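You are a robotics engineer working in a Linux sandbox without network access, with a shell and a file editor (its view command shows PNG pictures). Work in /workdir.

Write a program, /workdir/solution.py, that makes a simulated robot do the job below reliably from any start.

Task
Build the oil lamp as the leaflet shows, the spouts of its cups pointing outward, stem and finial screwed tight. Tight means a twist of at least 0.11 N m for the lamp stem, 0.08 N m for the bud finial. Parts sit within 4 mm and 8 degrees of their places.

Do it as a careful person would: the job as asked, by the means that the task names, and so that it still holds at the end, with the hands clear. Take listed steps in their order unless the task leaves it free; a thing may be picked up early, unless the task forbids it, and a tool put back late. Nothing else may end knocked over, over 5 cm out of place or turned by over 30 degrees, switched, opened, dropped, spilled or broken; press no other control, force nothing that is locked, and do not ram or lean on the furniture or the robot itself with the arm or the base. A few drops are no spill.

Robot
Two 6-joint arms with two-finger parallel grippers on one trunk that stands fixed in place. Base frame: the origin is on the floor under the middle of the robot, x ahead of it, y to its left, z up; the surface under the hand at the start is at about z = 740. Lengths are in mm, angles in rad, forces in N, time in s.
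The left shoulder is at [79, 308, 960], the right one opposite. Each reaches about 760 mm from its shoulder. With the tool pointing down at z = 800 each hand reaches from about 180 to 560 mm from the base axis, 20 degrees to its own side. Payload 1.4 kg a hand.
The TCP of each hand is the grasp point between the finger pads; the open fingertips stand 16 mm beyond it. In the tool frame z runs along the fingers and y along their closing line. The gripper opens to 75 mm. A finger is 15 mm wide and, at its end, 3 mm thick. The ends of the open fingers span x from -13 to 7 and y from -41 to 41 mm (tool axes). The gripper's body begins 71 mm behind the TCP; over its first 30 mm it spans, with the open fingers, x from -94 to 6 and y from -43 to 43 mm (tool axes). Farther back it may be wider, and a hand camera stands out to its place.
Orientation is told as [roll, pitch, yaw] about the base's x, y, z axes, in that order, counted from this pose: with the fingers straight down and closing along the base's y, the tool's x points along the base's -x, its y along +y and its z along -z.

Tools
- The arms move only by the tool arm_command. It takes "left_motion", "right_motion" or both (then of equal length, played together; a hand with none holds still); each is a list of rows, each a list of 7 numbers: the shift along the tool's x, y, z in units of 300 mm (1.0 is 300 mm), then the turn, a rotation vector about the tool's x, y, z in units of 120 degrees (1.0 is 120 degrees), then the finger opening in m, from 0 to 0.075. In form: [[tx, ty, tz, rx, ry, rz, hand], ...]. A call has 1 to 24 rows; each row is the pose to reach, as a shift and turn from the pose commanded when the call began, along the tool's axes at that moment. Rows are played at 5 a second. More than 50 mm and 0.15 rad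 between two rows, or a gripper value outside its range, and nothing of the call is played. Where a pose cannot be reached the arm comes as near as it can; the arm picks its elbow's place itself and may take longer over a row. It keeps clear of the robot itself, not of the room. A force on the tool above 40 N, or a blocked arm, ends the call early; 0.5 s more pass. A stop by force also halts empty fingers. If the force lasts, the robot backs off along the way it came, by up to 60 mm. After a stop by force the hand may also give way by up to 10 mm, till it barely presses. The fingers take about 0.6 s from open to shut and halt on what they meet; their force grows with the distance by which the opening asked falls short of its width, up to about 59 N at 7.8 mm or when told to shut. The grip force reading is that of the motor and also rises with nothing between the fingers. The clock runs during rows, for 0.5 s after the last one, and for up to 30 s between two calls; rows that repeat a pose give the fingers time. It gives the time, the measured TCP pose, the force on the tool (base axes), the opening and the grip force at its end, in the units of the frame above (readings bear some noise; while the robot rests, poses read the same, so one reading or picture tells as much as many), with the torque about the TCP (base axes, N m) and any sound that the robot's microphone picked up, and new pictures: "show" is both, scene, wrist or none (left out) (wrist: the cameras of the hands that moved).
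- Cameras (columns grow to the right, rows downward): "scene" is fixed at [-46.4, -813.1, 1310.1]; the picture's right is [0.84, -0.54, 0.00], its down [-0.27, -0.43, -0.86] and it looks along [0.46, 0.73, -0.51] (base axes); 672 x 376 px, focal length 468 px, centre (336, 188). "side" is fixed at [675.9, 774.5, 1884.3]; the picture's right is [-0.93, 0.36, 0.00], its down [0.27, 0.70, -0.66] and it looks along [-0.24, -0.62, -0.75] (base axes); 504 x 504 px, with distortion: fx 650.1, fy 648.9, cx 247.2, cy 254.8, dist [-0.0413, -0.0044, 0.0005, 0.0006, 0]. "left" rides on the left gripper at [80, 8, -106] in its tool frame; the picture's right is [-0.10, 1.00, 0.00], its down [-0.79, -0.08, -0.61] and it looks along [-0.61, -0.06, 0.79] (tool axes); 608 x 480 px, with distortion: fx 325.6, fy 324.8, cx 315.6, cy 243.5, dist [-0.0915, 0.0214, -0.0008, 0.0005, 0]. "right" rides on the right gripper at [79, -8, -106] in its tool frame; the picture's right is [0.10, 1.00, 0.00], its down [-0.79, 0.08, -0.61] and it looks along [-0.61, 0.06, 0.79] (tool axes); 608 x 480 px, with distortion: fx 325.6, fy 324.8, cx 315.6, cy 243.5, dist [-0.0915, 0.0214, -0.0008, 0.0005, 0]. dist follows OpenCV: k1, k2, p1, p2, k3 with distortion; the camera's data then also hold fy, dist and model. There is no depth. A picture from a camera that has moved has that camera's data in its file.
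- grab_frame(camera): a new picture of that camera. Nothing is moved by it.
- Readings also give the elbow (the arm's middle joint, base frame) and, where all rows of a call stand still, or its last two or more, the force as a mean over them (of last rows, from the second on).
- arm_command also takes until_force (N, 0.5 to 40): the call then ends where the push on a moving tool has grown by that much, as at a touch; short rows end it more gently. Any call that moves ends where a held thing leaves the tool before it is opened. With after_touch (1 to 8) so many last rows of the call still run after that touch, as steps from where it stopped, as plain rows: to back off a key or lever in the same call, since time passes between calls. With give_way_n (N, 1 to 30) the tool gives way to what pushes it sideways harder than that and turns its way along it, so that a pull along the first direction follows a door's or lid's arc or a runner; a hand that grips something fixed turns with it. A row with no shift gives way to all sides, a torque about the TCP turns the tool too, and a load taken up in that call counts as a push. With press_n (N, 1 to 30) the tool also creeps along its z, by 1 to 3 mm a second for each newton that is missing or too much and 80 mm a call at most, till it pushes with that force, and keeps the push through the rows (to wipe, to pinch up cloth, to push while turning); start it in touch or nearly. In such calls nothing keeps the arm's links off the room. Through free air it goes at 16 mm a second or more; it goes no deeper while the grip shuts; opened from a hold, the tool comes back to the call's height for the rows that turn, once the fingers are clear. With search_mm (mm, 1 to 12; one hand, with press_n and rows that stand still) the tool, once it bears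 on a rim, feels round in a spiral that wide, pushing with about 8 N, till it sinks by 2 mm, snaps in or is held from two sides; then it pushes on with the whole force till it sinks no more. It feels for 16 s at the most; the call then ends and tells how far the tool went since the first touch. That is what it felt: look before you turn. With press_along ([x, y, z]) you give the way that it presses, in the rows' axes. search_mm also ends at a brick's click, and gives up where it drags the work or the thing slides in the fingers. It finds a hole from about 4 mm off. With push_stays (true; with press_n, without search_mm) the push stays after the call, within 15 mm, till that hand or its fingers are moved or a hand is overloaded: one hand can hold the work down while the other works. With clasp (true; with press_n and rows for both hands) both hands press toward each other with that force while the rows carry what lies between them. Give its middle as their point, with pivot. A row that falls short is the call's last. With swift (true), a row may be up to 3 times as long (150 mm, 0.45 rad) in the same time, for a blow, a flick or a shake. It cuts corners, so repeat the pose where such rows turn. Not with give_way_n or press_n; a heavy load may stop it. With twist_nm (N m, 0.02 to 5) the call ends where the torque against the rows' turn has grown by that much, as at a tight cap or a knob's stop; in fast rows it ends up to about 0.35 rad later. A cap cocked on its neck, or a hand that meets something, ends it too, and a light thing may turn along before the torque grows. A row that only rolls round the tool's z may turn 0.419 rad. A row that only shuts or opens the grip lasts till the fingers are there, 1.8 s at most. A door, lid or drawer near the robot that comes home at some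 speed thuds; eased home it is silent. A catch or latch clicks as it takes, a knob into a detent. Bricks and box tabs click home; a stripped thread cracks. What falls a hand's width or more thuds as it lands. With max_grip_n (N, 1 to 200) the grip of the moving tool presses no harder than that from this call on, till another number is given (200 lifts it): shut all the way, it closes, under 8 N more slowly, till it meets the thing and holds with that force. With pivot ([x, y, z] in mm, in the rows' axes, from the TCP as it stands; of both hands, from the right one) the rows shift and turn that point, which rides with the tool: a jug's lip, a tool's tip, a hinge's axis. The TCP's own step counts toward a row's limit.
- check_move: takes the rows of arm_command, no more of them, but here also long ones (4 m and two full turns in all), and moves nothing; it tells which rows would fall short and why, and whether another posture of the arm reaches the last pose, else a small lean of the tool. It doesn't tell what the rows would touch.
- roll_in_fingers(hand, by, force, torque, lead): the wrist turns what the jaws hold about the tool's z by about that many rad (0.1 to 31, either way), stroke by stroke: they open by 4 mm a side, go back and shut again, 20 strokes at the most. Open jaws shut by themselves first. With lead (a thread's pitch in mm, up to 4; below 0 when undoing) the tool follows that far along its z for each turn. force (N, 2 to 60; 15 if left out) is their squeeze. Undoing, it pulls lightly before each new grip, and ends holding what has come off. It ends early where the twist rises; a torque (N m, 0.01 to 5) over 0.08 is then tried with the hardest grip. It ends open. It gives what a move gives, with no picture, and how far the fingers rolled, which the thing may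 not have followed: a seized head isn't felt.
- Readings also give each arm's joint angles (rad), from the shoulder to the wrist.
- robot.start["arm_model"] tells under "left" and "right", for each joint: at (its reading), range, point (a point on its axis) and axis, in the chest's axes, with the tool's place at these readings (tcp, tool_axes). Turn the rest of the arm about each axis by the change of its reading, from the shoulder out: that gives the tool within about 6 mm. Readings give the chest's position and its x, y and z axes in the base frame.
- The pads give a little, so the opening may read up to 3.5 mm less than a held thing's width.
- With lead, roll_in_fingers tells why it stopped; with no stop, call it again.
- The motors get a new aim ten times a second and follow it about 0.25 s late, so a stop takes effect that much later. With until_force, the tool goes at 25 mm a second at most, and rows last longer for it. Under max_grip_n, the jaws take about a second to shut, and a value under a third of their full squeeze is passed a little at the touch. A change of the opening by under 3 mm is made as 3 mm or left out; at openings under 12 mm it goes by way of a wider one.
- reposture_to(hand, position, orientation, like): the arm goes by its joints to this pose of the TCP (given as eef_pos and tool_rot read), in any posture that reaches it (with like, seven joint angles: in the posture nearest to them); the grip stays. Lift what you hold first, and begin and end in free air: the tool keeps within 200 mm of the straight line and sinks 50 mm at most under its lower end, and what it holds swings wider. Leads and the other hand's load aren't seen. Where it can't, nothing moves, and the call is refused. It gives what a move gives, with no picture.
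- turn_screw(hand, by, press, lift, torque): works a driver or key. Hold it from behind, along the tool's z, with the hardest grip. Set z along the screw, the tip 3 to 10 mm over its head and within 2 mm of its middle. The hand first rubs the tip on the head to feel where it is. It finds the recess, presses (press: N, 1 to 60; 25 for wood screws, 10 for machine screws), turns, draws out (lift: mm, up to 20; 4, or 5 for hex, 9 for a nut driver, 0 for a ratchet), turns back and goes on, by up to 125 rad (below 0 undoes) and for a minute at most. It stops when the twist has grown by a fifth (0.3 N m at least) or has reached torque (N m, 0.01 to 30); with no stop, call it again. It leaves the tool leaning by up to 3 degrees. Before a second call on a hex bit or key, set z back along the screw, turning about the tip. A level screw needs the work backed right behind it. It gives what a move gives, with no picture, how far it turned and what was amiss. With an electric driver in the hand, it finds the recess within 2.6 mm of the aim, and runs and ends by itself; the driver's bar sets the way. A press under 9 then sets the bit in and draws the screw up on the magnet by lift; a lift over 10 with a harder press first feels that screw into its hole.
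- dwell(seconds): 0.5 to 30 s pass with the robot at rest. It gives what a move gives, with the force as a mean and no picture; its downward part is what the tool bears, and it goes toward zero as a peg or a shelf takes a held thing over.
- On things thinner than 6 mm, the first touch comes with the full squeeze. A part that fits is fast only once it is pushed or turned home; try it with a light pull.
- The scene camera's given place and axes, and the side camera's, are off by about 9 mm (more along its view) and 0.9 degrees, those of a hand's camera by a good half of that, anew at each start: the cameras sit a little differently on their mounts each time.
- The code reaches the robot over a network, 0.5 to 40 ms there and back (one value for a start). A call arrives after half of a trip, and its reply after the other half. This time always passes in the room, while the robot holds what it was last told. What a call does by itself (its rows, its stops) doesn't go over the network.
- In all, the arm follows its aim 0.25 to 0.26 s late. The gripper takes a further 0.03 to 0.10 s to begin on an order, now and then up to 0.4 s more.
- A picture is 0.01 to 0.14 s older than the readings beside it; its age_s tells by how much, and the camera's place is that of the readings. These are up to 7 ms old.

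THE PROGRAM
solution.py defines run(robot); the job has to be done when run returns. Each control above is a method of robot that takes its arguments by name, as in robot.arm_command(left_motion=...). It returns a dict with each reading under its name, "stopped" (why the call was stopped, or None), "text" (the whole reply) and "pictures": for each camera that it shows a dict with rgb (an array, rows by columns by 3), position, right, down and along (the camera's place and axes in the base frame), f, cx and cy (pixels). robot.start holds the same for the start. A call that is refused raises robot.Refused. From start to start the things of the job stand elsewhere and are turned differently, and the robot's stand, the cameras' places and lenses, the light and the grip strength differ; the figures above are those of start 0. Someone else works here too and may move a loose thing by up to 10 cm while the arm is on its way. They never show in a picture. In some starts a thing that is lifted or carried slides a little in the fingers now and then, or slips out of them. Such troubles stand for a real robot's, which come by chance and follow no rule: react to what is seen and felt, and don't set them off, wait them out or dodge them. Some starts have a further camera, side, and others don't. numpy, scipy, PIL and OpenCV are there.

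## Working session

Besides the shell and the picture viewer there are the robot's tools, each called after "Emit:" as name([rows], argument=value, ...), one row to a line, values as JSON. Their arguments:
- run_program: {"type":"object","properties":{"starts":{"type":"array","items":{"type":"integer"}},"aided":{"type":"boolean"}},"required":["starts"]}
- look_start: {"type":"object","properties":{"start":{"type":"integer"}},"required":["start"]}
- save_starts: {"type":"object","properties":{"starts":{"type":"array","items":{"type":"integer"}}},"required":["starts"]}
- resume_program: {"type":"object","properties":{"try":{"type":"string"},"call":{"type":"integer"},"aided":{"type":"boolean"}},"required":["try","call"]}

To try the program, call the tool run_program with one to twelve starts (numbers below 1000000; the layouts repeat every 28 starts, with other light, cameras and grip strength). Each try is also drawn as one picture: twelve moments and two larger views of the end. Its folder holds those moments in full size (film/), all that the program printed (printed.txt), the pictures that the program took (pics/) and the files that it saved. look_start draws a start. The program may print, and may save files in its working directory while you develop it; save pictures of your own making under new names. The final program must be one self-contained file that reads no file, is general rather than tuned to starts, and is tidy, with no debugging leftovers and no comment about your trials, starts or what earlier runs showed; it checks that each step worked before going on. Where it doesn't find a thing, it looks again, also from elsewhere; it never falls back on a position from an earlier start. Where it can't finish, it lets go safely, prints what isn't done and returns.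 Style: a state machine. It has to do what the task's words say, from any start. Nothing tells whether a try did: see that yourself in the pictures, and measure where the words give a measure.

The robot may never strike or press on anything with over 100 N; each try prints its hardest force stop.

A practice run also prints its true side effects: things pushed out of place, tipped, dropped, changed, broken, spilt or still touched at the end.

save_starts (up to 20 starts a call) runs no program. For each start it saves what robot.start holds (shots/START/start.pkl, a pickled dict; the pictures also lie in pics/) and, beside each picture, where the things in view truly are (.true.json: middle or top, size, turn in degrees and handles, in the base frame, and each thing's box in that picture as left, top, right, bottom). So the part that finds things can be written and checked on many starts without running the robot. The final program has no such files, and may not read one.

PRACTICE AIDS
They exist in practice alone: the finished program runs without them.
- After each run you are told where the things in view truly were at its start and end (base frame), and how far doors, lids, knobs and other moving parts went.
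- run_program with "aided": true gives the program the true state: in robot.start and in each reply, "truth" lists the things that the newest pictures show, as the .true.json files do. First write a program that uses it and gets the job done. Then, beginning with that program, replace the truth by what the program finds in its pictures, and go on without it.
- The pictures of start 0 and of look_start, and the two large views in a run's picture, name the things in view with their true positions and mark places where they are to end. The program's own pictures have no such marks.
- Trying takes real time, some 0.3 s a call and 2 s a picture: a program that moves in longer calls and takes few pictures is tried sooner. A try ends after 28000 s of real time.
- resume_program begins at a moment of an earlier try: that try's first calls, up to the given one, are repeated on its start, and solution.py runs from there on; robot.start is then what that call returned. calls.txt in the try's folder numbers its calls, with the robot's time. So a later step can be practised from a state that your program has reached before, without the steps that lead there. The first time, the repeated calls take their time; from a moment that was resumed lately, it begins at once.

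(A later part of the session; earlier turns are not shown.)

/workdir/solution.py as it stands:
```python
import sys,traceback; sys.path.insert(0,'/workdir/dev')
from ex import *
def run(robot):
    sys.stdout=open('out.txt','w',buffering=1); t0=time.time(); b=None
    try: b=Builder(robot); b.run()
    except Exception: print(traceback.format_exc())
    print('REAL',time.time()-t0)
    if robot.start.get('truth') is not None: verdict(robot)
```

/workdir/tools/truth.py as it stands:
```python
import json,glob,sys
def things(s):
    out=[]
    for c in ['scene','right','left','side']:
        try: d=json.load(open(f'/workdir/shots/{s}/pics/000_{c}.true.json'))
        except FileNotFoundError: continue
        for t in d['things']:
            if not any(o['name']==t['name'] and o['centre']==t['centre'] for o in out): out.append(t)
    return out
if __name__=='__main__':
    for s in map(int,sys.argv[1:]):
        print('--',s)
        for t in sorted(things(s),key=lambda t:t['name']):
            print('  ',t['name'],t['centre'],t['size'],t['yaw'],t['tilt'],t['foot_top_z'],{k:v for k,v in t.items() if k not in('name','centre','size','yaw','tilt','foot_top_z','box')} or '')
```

```bash
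cd /workdir && cat src/50_bench*; cat dev/mock.py
```

```text
# ---------------------------------------------------------------------------------------------
# What stands where, and how a hand keeps clear of it
# ---------------------------------------------------------------------------------------------

BOARD_HALF = np.array([160.0, 370.0])
LEAFLET_WIDTH, LEAFLET_LEAN = 430.0, 24 * DEG
RACK = Shape([block(-13, 13, 101, 0, 36)], brass=False), shift(0, 250, 0)
BOARD_EDGE = np.concatenate([np.linspace(a, b, 150) for a, b in zip(*(
    np.roll(rectangle(-BOARD_HALF[0] - 2, BOARD_HALF[0] + 2, BOARD_HALF[1] + 2, 0), k, 0) for k in (0, 1)))])
RACK_SEATS = [shift(-1, 166 + 42 * k, 36) @ turn(2 * DEG * Y) for k in range(5)]


class Part:
    """A part with its pose: in the base frame while it is loose, in the lamp's once it has a seat."""

    def __init__(self, kind, pose, merit=0.0):
        self.kind, self.pose, self.merit = kind, pose, merit
        self.seat, self.tight = None, False

    @property
    def middle(self):
        return apply(self.pose, self.kind.shape.centre)


class Bench:
    """The board with its rack, the leaflet, the lamp and the loose parts."""

    def __init__(self):
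        self.board = self.lamp = self.leaflet = self.site = None
        self.fitted, self.loose = [], []

    def turned(self, angle):
        """The bench as it would be with the lamp turned."""
        other = copy.copy(self)
        other.lamp = Part(BASES, self.lamp.pose @ spin(angle))
        return other

    def on_board(self, points, margin=0):
        return (abs(apply(inv(self.board), points)[..., :2]) < BOARD_HALF - margin).all(-1)

    def floor(self, points):
        return BOARD if self.board is None else np.where(self.on_board(points, -2), BOARD, TABLE)

    def pose_of(self, part):
        return self.lamp.pose @ part.pose if part in self.fitted else part.pose

    def fitted_of(self, kind):
        return {part.seat: part for part in self.fitted if part.kind is kind}

    def free_seats(self, kind):
        return [seat for seat in range(kind.count) if seat not in self.fitted_of(kind)]

    def bearer(self, kind, seat):
        """The arm that bears a cup's seat."""
        return self.fitted_of(ARMS).get(seat) if kind is CUPS else None

    def seat_pose(self, kind, seat):
        arm = self.bearer(kind, seat)
        return self.lamp.pose @ (arm.pose @ ON_PEG if arm else kind.seats[seat])

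    def lamp_body(self, *without):
        return [(BASE, np.eye(4))] + [(part.kind.shape, part.pose) for part in self.fitted if part not in without]

    def lamp_shapes(self, *without):
        shown = self.lamp and self.lamp not in without
        return [(shape, self.lamp.pose @ pose) for shape, pose in self.lamp_body(*without)] if shown else []

    def furniture(self):
        rack = [] if self.board is None else [(RACK[0], self.board @ RACK[1])]
        return rack + [self.leaflet] * bool(self.leaflet)

    def shapes(self, *without):
        return self.furniture() + self.lamp_shapes(*without) + [
            (part.kind.shape, part.pose) for part in self.loose if part not in without]

    def reserved(self):
        """Shapes that fill the lamp's way to its site, and the room that it will take there."""
        way = np.linspace(self.site, self.lamp.pose[:3, 3], int(norm(self.site - self.lamp.pose[:3, 3]) / 35) + 1, endpoint=False)
        return [(CROWN, shift(self.site))] + [(BASE, shift(spot)) for spot in way]

    def obstacles(self, *without, later=False):
        shapes = self.shapes(*without) + (self.reserved() if later else [])
        edge = np.zeros((1, 3)) if self.board is None else apply(self.board, BOARD_EDGE)
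        return Obstacles(np.concatenate([edge, *(apply(pose, shape.skin) for shape, pose in shapes)]), self.floor)


class Obstacles:
    def __init__(self, points, floor):
        self.tree, self.floor = cKDTree(points), floor

    def clearance(self, poses, balls, enough=25):
        """Least gap between balls that ride with each pose and anything else."""
        centres = apply(poses.reshape(-1, 4, 4), balls[:, :3])
        gaps = centres[..., 2] - self.floor(centres)
        for group in (balls[:, 3] < 12, balls[:, 3] >= 12):
            if group.any():
                near = self.tree.query(centres[:, group], distance_upper_bound=balls[group, 3].max() + enough)[0]
                gaps[:, group] = np.minimum(gaps[:, group], near)
        return np.minimum((gaps - balls[:, 3]).min(1), enough).reshape(poses.shape[:-2])


def hand_balls(hand):
    """Balls that fill a hand and the part that it holds."""
    balls = gripper_balls(hand.reading("opening") if hand.part else max(hand.asked, hand.reading("opening")))
    if hand.part:
        load = hand.part.kind.balls
        balls = np.r_[balls, np.c_[apply(hand.held, load[:, :3]), load[:, 3]]]
    return balls


def effort(hand, tools, openings, obstacles, lift=30):
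    """Cost of working at these tool poses, which are reached from behind and left upward."""
    shape = tools.shape[:-2]
    tools, openings = tools.reshape(-1, 4, 4), np.broadcast_to(np.minimum(openings, OPEN), shape).ravel()
    slant = abs(tools[:, 2, 1])
    costs = np.where(hand.calibrated & (slant < 0.45) & (tools[:, 2, 2] < -0.5), (slant / 0.2) ** 2, np.inf)
    for poses, weight in ((tools, 1), (tools @ shift(0, 0, -40), 0.3), (shift(0, 0, lift) @ tools, 0.3)):
        left = np.isfinite(costs)
        if left.any():
            costs[left] += weight * hand.strain(poses[left])
    for opening in np.unique(openings):
        balls = gripper_balls(opening)
        tips, fingers, body = balls[:, 2] >= -10, (balls[:, 2] < -10) & (balls[:, 2] > -70), balls[:, 2] <= -70
        for poses, group, least, wanted in ((tools, tips, -3, 3), (tools, fingers, -2, 10), (tools, body, 3, 22),
                                            (tools @ shift(0, 0, -36), slice(None), -1, 10),
                                            (shift(0, 0, 34) @ tools, slice(None), -1, 10)):
            left = np.isfinite(costs) & (openings == opening)
            if left.any():
                gaps = obstacles.clearance(poses[left], balls[group], wanted)
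                costs[left] += np.where(gaps > least, 2 * (1 - gaps / wanted) ** 2, np.inf)
    return costs.reshape(shape)


def blindness(eyes, target, obstacles):
    """Cost of camera places whose view of a low point is blocked."""
    points = target + np.linspace(0.1, 0.9, 25)[:, None] * (eyes[..., None, :] - target)
    gaps = obstacles.tree.query(points, distance_upper_bound=14)[0]
    gaps = np.where(points[..., 2] > target[2] + 30, gaps, 14).min(-1).clip(max=14)
    return np.where(gaps > 4, 4 * (1 - gaps / 14) ** 2, np.inf)


def waypoints(hand, pose, scattered):
    """Tool poses near a pose: raised and drawn in, and so many scattered at random."""
    inward = unit((hand.shoulder - pose[:3, 3]) * [1, 1, 0])
    plain = [up * Z + back * inward for up in (0, 25, 55, 100, 150, 210) for back in (0, 50, 110, 180, -60)][1:]
    steps = (RNG.normal(size=(scattered, 6)) + [0, 0, 0.7, 0, 0, 0]) * np.geomspace(15, 130, scattered)[:, None]
    return np.r_[shift(np.array(plain)) @ pose, shift(steps[:, :3]) @ pose @ turn(0.003 * steps[:, 3:])]


def route(hand, goal, obstacles):
    """Joint angles that lead to a tool pose round the obstacles, and the pace that suits their clearance."""
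    balls = hand_balls(hand)
    ends = np.array([hand.tool, goal])
    at_ends = obstacles.clearance(ends, balls)

    def clear(tools):
        away = norm(apply(tools, balls[::12, :3])[:, None] - apply(ends, balls[::12, :3])).max(-1)
        wanted = np.minimum(margin, (at_ends - 2 + margin / 88 * away).min(1))
        return (np.isfinite(hand.strain(tools)) | (away.min(1) < 25)) & (obstacles.clearance(tools, balls) >= wanted)

    for margin, scattered, pace in ((22, 0, 40), (12, 40, 22), (5, 80, 10)):
        vias = np.concatenate([waypoints(hand, end, scattered) for end in ends])
        nodes = hand.joints_for(np.r_[ends, vias[np.isfinite(hand.strain(vias)) & clear(vias)]])[0]
        lengths = norm((nodes[:, None] - nodes) * [400, 400, 300, 150, 100, 30]) + 30
        free = functools.cache(lambda a, b: clear(hand.tool_at(np.linspace(nodes[a], nodes[b], int(lengths[a, b] / 12) + 1))).all())
        for _ in range(500):
            onward, path = dijkstra(lengths, indices=1, return_predecessors=True)[1], [0]
            while onward[path[-1]] >= 0:
                path.append(onward[path[-1]])
            blocked = next((leg for leg in zip(path, path[1:]) if not free(*leg)), None)
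            if not blocked:
                break
            lengths[blocked] = lengths[blocked[::-1]] = np.inf
        if path[-1] == 1 and not blocked:
            if margin < 22: note("route", None, [], margin, len(path), _)  #DEV
            return nodes[np.repeat(path, 2)[2:-1]], pace
    __import__("pickle").dump((hand.name, hand.errors, ends, balls, obstacles.tree.data), open("noway.pkl", "wb"))  #DEV
    raise OutOfReach("no free way for the arm")
"kinematic stand-in for the robot: shakes out code and planning errors"
from ex import *
import truth,copy
KEY={'lamp arm':ARMS,'oil cup':CUPS,'locking collar':COLLARS,'top dish':DISHES,'lamp stem':STEMS,'bud finial':FINIALS}
BASEAT={5:(525,-100),18:(425,0)}
class Refused(Exception): pass
class Mock:
    Refused=Refused
    def __init__(s,start,drops=()):
        s.rng=rng=np.random.default_rng(start); L=start%28; s.start=st=pickle.load(open(f'/workdir/shots/{L}/start.pkl','rb')); st.pop('truth',None)
        T=truth.things(L); s.calls=s.pics=s.rows=0; s.drops=list(drops); s.carries=0; s.bumps={}
        s.H={n:Hand(s,n) for n in('left','right')}
        for h in s.H.values():
            h.errors=rng.normal(size=16)*np.r_[np.array([.5,.8,.8,1,.8,2])*DEG,3,3,4,[.3*DEG]*3,[0]*4]; h.q=h.joints; h.cmd=h.read_pose(); h.open=75.; h.obj=None; h.turned=0
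        arms=[t for t in T if t['name']=='lamp arm']; yaw=arms[0]['yaw']*DEG; c=np.mean([t['centre'] for t in arms],0)
        b=[t for t in T if t['name']=='oil lamp base']; p=np.array(b[0]['centre'][:2] if b else apply(shift(c)@spin(yaw),[-29,-250,0])[:2],float)
        s.board=shift(*p,BOARD)@spin(yaw)@shift(-10,0,0); s.b=b=Bench(); b.board=s.board; b.lamp=Part(BASES,standing(np.r_[p,yaw-np.pi/2]))
        b.loose=[Part(ARMS,s.board@M) for M in RACK_SEATS]
        for t in T:
            k=KEY.get(t['name'])
            if k and k is not ARMS:
                R=spin(t['yaw']*DEG)@k.rests[int(t['tilt']>45 and len(k.rests)>1)]; b.loose.append(Part(k,R)); s.rest(b.loose[-1],R,np.array(t['centre'],float))
        for k in LEAFLET_ORDER:
            while sum(p.kind is k for p in b.loose)<k.count:
                c=apply(s.board,[rng.uniform(-120,120),rng.uniform(-340,-100),0])
                if all(norm(p.middle-c)>75 for p in b.loose): b.loose.append(Part(k,np.eye(4))); s.rest(b.loose[-1],k.rests[-1] if k in(STEMS,FINIALS) else k.rests[0],c)
        a=rng.uniform(-20,20)*DEG; far=max(200,max((apply(inv(s.board@spin(a)),p.middle)[0]+38 for p in b.loose if abs(apply(inv(s.board@spin(a)),p.middle)[1])<250)))
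        e=np.linspace([0,-215,0],[0,215,0],12); b.leaflet=(Shape([loft([np.r_[e[::-1],e+2*X]+z*Z for z in np.linspace(0,310,10)])],brass=False),s.board@spin(a)@shift(far,0,-9)@turn(27*DEG*Y))
        s.rays={}; s.start={**st,'pictures':{**st['pictures']}}
    def rest(s,p,R,c):
        p.pose=p.kind.resting(frame(R[:3,:3]),c*[1,1,0]); P=apply(p.pose,p.kind.shape.skin); p.pose=shift(0,0,(s.b.floor(P)-P[:,2]).max())@p.pose
    def read(s,stopped=None):
        o={'stopped':stopped,'text':'','time':s.rows*.2}
        for n,h in s.H.items():
            M=h.kinematics.forward(h.q)
            o.update({n+'_eef_pos':M[:3,3].tolist(),n+'_tool_rot':Rotation.from_matrix((M@DOWN)[:3,:3]).as_euler('xyz').tolist(),n+'_opening':h.open,n+'_contact_force':[0,0,0],n+'_moment':[0,0,getattr(s,'tq',0)],n+'_gripper_force':0,n+'_joint angles':[0]*7})
        return o
    def seats(s,k):
        if k is ARMS: return [spin(a)@shift(SLOT_RADIUS,0,HUB_TOP) for a in SLOTS]
        if k is CUPS: return [spin(a)@shift(SLOT_RADIUS+PEG_AT,0,HUB_TOP+PAN_TOP) for a in SLOTS]
        return [shift(0,0,{COLLARS:86.8,STEMS:102.8,DISHES:160,FINIALS:184}[k])]
    def seated(s,p,pose,below=14):
        for M in s.seats(p.kind):
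            e=inv(s.b.lamp.pose@M)@pose
            if norm(e[:2,3])<3 and -below<e[2,3]<5 and lean_of(e)<.12 and (p.kind.round or abs(heading(e[:3,0]))<.15): return M@spin(heading(e[:3,0])*p.kind.round)
    def screwed(s,h,p,was):
        d=step_of(p.pose@inv(was))[5]; t=s.__dict__.setdefault('turns',{}); t[p.kind]=t.get(p.kind,0)-d
        s.tq=0
        if t[p.kind]>4: s.b.lamp.pose=s.b.lamp.pose@spin(4-t[p.kind]); t[p.kind]=4
        s.tq=.55*(t[p.kind]>3.99)
    def release(s,h):
        p,h.obj=h.obj,None; s.tq=0
        if p is s.b.lamp: return
        M=s.seated(p,p.pose)
        if M is not None: p.pose=M; s.b.fitted.append(p); return
        k=p.kind; up=inv(p.pose)[:3,2]; R=min(np.r_[k.rests],key=lambda r:abs(lean_of(r)-lean_of(p.pose))+(k is ARMS)*s.rng.random()*.01+(k is ARMS)*norm(inv(r)[:3,2]-up))
        if p.middle[2]>815 and k in(STEMS,FINIALS): R=k.rests[1]
        want=inv(R)[:3,2]
        if k is not ARMS: want=apply(spin(heading(up)-heading(want)),want)
        ax=np.cross(want,up); s.rest(p,p.pose@turn(unit(ax)*np.arccos(np.clip(want@up,-1,1))),p.middle); s.b.loose.append(p)
    def arm_command(s,left_motion=None,right_motion=None,twist_nm=None,**kw):
        s.calls+=1; h=s.H['left' if left_motion else 'right']; rows=np.array(left_motion or right_motion); assert 1<=len(rows)<=24 and np.isfinite(rows).all()
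        P=h.cmd@nudge(rows[:,:6]*np.repeat([300,120*DEG],3)); d=step_of(inv(np.r_[[h.cmd],P[:-1]])@P)
        if norm(d[:,:3]).max()>50 or norm(d[:,3:]).max()>.15: raise Refused(f'rows {norm(d[:,:3]).max()} {norm(d[:,3:]).max()}')
        obst=s.b.obstacles(h.obj); moving=abs(rows[:,:6]).max()>0
        for M,row in zip(P,rows):
            s.rows+=1; aim,room=h.kinematics.inverse(M)
            if room<-1e-3: print('MOCK out of reach',M[:3,3])
            h.cmd=M; T0=h.tool_at(h.q); h.q=np.clip(h.q,aim-h.lags[1],aim-h.lags[0]); T=h.tool_at(h.q); want=row[6]*1000
            if h.obj and want>h.open: s.release(h)
            if h.obj:
                p=h.obj; was=p.pose; p.pose=T@h.held
                if p is s.b.lamp: p.pose=standing(place_of(p.pose))
                elif p.kind.thread and h.seat is not None and s.screwed(h,p,was): pass
                elif p.kind is ARMS and h.handle and h.seat is not None and abs(step_of(inv(was)@p.pose)[5])>.02: s.b.lamp.pose=standing(place_of(p.pose@inv(h.seat)))
                if p is not s.b.lamp:
                    h.seat=s.seated(p,p.pose)
                    if norm(T[:2,3]-T0[:2,3])>15 and h.fresh and h.seat is None:
                        h.fresh=False; s.carries+=1
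                        if s.carries in s.drops: print('MOCK drop',p.kind.name); s.release(h); h.open=0; h.cmd=h.kinematics.forward(h.q); return s.read('the held thing left the tool')
            elif want<1 and h.open>1:
                h.open=0
                for p in s.b.loose+s.b.fitted+[s.b.lamp]:
                    pose=s.b.lamp.pose@p.pose if p in s.b.fitted else p.pose; Q=apply(inv(T)@pose,p.kind.shape.fine_skin); Q=Q[(abs(Q[:,0]-1)<6)&(Q[:,2]<17)&(Q[:,2]>-12)&(abs(Q[:,1])<h.was/2)]
                    if len(Q)>8 and np.ptp(Q[:,1])>h.open and not(h.obj and p is s.b.lamp): h.open=np.ptp(Q[:,1]); h.obj=p; h.held=shift(0,-(Q[:,1].max()+Q[:,1].min())/2,0)@inv(T)@pose
                if h.obj and h.obj is not s.b.lamp: h.handle=h.obj in s.b.fitted; (s.b.loose if h.obj in s.b.loose else s.b.fitted).remove(h.obj); h.obj.pose=T@h.held; h.seat=s.seated(h.obj,h.obj.pose); h.fresh=True
            elif want>=1: h.open=h.was=want
            if twist_nm and getattr(s,'tq',0): h.cmd=h.kinematics.forward(h.q); return s.read('stopped: twist')
            if moving:
                g=obst.clearance(T[None],gripper_balls(h.open))[0]
                if g<-1.5 and not(h.obj and getattr(h,'seat',None) is not None) and not s.bumps.get(s.calls): s.bumps[s.calls]=g; print(f'MOCK bump {g:.1f}',T[:3,3],h.obj and h.obj.kind.name)
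        return s.read()
    def reposture_to(s,hand,position,orientation,like=None):
        s.calls+=1; h=s.H[hand]; h.cmd=frame(Rotation.from_euler('xyz',orientation).as_matrix(),position)@DOWN; return s.read()
    def check_move(s,**kw): s.calls+=1; return {'text':'all rows are reached'}
    def dwell(s,seconds): return s.read()
    def grab_frame(s,camera):
        s.pics+=1; h=s.H[camera]; pic=dict(s.start['pictures'][camera]); T=h.tool_at(h.q); G=h.kinematics.forward(h.q)@h.given_mount
        pic.update(position=G[:3,3],right=G[:3,0],down=G[:3,1],along=G[:3,2])
        if camera not in s.rays:
            v=View(pic,shift(0,0,1)@DOWN); s.rays[camera]=v,((v.on_plane(np.mgrid[:348,:608][::-1].reshape(2,-1).T,0)-Z)@DOWN[:3,:3]).astype(np.float32)
        v,rays=s.rays[camera]; v.pose=C=T@h.mount(); B=inv(s.board)@C; r=rays@B[:3,:3].T.astype(np.float32); g=B[:2,3].astype(np.float32)+r[:,:2]*(np.float32(B[2,3])/np.maximum(-r[:,2:],.01))
        im=np.zeros((480,608,3),np.uint8); lab=(g[:,0]>-180).astype(np.uint8)+((abs(g[:,0])<160)&(abs(g[:,1])<370)); im[:348]=np.array([[70,70,70],[165,135,105],[140,85,88]],np.uint8)[lab].reshape(348,608,3)
        items=s.b.shapes()+[(finger_shape(h.open),T)]+[(x.obj.kind.shape,x.obj.pose) for x in s.H.values() if x.obj and x.obj is not s.b.lamp]; F=[]
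        for sh,M in items:
            L=inv(C)@M; P=apply(L,sh.points); f=(sh.normals@inv(L)[:3,3]>sh.levels)&(P[sh.faces,2]>15).all(1); n=sh.normals[f]@M[:3,:3].T
            col=np.array((235,200,110) if sh.brass else (150,110,70) if sh is RACK[0] else (240,236,228) if sh is s.b.leaflet[0] else (30,30,30))*(.72+(.28 if sh is not s.b.leaflet[0] else 0)*n@[.45,.3,.84]+.25*(sh is s.b.leaflet[0]))[:,None]
            d=norm(P[sh.faces[f]].mean(1)) if sh is not RACK[0] else np.full(f.sum(),norm(P).max()+100)
            if sh is BASE: d=d+8
            F.append(np.c_[d,col,np.round(8*v.pixels(P)).clip(-1e5,1e5)[sh.faces[f]].reshape(-1,6)])
            if sh is BASE:
                m=apply(L,sh.lines[:,0]).reshape(5,4,3); q=np.round(8*v.pixels(m)); F+=[np.c_[norm(m.mean(1))-6,np.tile([70,55,20],(5,1)),q[:,k].reshape(5,6)] for k in([0,1,2],[0,2,3])]*bool((m[...,2]>15).all())
        F=np.concatenate(F); F=F[np.argsort(-F[:,0])]; q=F[:,4:].reshape(-1,3,2).astype(np.int32); k=(q.max(1)>0).all(1)&(q.min(1)<[608*8,350*8]).all(1)
        im=cv2.resize(im,None,fx=4,fy=4,interpolation=cv2.INTER_NEAREST)
        for c,t in zip(F[k,1:4].tolist(),q[k]*4+12): cv2.fillConvexPoly(im,t,c,shift=3)
        im=cv2.resize(im,None,fx=.25,fy=.25,interpolation=cv2.INTER_AREA)
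        pic['rgb']=cv2.GaussianBlur(im,(0,0),.7); return {**s.read(),'pictures':{camera:pic}}
if __name__=='__main__':
    import runpy,traceback
    for a in sys.argv[1:]:
        st,*dr=map(int,a.split(',')); d=f'/workdir/mock/m_start{st}'; os.makedirs(d,exist_ok=True); os.chdir(d)
        for f in('notes.pkl','moves.pkl'): os.path.exists(f) and os.remove(f)
        import lamp; lamp.NOTES.clear()
        R=Mock(st,dr); t=time.time(); sys.stdout=open('out.txt','w',buffering=1); err=''
        try: runpy.run_path('/workdir/solution.py')['run'](R)
        except Exception: err=traceback.format_exc(-3)
        sys.stdout=sys.__stdout__; print(a,f'{time.time()-t:.0f}s calls',R.calls,'pics',R.pics,'rows',R.rows,'fitted',len(R.b.fitted),'bumps',len(R.bumps),min(R.bumps.values(),default=0),err,flush=True)
```

```bash
cd /workdir && cat tools/lags.py; cat tools/ins.py; cat tools/brief.py; ls runs | tail -15; grep -n "" runs/037_start75/out.txt | grep -n -i "stem" | head -40
```

```text
"lags.py run... : aim minus joint at rest, by hand and direction"
import sys,glob,pickle,numpy as np
np.set_printoptions(precision=0,suppress=True,linewidth=200)
for r in sys.argv[1:]:
  for d in sorted(glob.glob(f'/workdir/runs/{r}*')):
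    R=[]
    with open(d+'/moves.pkl','rb') as f:
        while True:
            try: R.append(pickle.load(f))
            except EOFError: break
    for name in ('left','right'):
        M=[m for m in R if m[0]==name and m[4]>=1]
        if not M: continue
        lag=np.array([m[2][-1]-m[3] for m in M])*1000; mv=np.array([m[3]-m[1][0] for m in M]); last=np.array([m[1][-1]-m[1][max(len(m[1])-3,0)] for m in M])
        out=[]
        for s in (-1,1):
            ok=(s*mv>0.01)&(s*last>0.003)
            out.append(' '.join(f'{np.median(lag[ok[:,j],j]):4.0f}±{np.std(lag[ok[:,j],j].clip(-35,35)):2.0f}' if ok[:,j].sum()>2 else '   -   ' for j in range(6)))
        print(d[-11:],name[0],len(M),'|',out[0],'|',out[1])
"ins.py run : the sight after each press, with line-up counts"
import sys,glob,re
f=(glob.glob(f'/workdir/runs/{sys.argv[1]}*')+glob.glob(f'/workdir/mock/{sys.argv[1]}'))[0]+'/out.txt'
L=[re.sub(r'\s+',' ',l.strip()).replace('[ ','[') for l in open(f)]; n=0; last=''
for i,l in enumerate(L):
    if ' seat ' in l or re.match(r'(?!\d+s )',l) or ' fitted#' in l and 'STATE' in L[min(i+1,len(L)-1)]: print(l[:150])
    elif ' miss ' in l: n+=1; last=l.split('miss')[1]
    elif ' sight#' in l and not any(' miss ' in x for x in L[i+1:i+2]): print('     ',n,last,'->',l.split(' ',1)[1][:120]); n=0
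    elif ' held#' in l:
        v=list(map(float,re.findall(r'-?\d+\.\d*',l.split('[',1)[1])))
        if max(map(abs,v[:3]))>1 or max(map(abs,v[3:]))>2: print('   ',l[:110])
"brief.py run [regex to drop] : condensed log"
import sys,glob,re
f=(glob.glob(f'/workdir/runs/{sys.argv[1]}*')+glob.glob(f'/workdir/mock/{sys.argv[1]}'))[0]+'/out.txt'
keep=sys.argv[2] if len(sys.argv)>2 else r'^(?!\d+s )|s plan|s clear |seat |set down|stroke|unseat|anew|turned|STATE (recover|search|give)'
for l in open(f):
    if re.search(keep,l): print(re.sub(r'\s+',' ',l.strip()).replace('[ ','[')[:170])
034_start27
034_start5
035_start27
035_start5
036_start29
036_start33
036_start47
036_start55
037_start28
037_start31
037_start35
037_start43
037_start54
037_start75
038_start43
42:42:17s part#27 stem 0.54 [ 557.81 -491.91  752.42] 104.15 161.77 1312.38
336:336:55s plan stem [ 557.81 -491.91  752.42] right False 0.00 8.69 inf 0.00 0.25
338:338:55s examine#148 stem 0.55 [-1.69 -2.26 -1.73][-0.08 0.29 0.13]
340:340:57s refind#150 stem 0.55 179 [-0.25 2.89 0.09][-0.43 -0.18 -0.13]
345:345:59s set down stem right [ 243.45 -556.91  762.58] 92.70 3.84 65
348:348:59s examine#153 stem 0.50 [-1.06 -1.41 -4.16][-0.34 -0.88 -0.21]
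352:352:63s plan stem [ 208.36 -574.81  764.05] right False 0.00 3.00 0.00 0.00 0.01
354:354:63s examine#155 stem 0.56 [0.19 1.53 2.43][ 0.18 -0.2 -0.12]
355:355:63s refind#156 stem 0.57 207 [ 0.62 -0.61 0.6 ][0.26 0.07 0.09]
360:360:64s set down stem right [ 547.36 -162.04  762.58] 92.70 2.38 65
363:363:65s examine#159 stem 0.50 [-1.67 -0.78 -0.96][ 0.04 -0.36 0.29]
367:367:68s plan stem [ 519.2  -125.24  762.14] right True 0.00 1.68 0.03 0.00 0.00
369:369:68s examine#161 stem 0.61 [1.15 0.51 0.94][-0.1  0.29 -0.05]
370:370:68s refind#162 stem 0.60 199 [ 0.31 0.34 -1.76][ 0.18 -0.41 0.05]
375:375:68s seat stem right 0 0.00 -105.00 47.95
386:386:71s seat stem right 0 0.00 -105.00 47.84
393:393:73s fitted#175 stem 0 0.09 201 [-0.71 0.49 1.37][-0.48 -1.2  0.17]
394:394:73s fitted#176 stem 0 0.11 201 [0.41 0.31 1.47][-1.52 -4.12 0.44]
395:395:mount: the stem may not sit in its place
399:399:75s fitted#179 stem 0 0.10 177 [0.12 0.4 2.53][-0.23 0.74 0.13]
400:400:75s fitted#180 stem 0 0.15 180 [-1.06 1.84 1.72][ 1.02 -4.44 0.28]
402:402:recover: the stem does not sit in its place
433:433:not found: stem
486:486:not found: stem
537:537:not found: stem
539:539:Not done: 1 x stem not fitted; 5 x cup not fitted; 1 x dish not fitted; 1 x finial not fitted
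```

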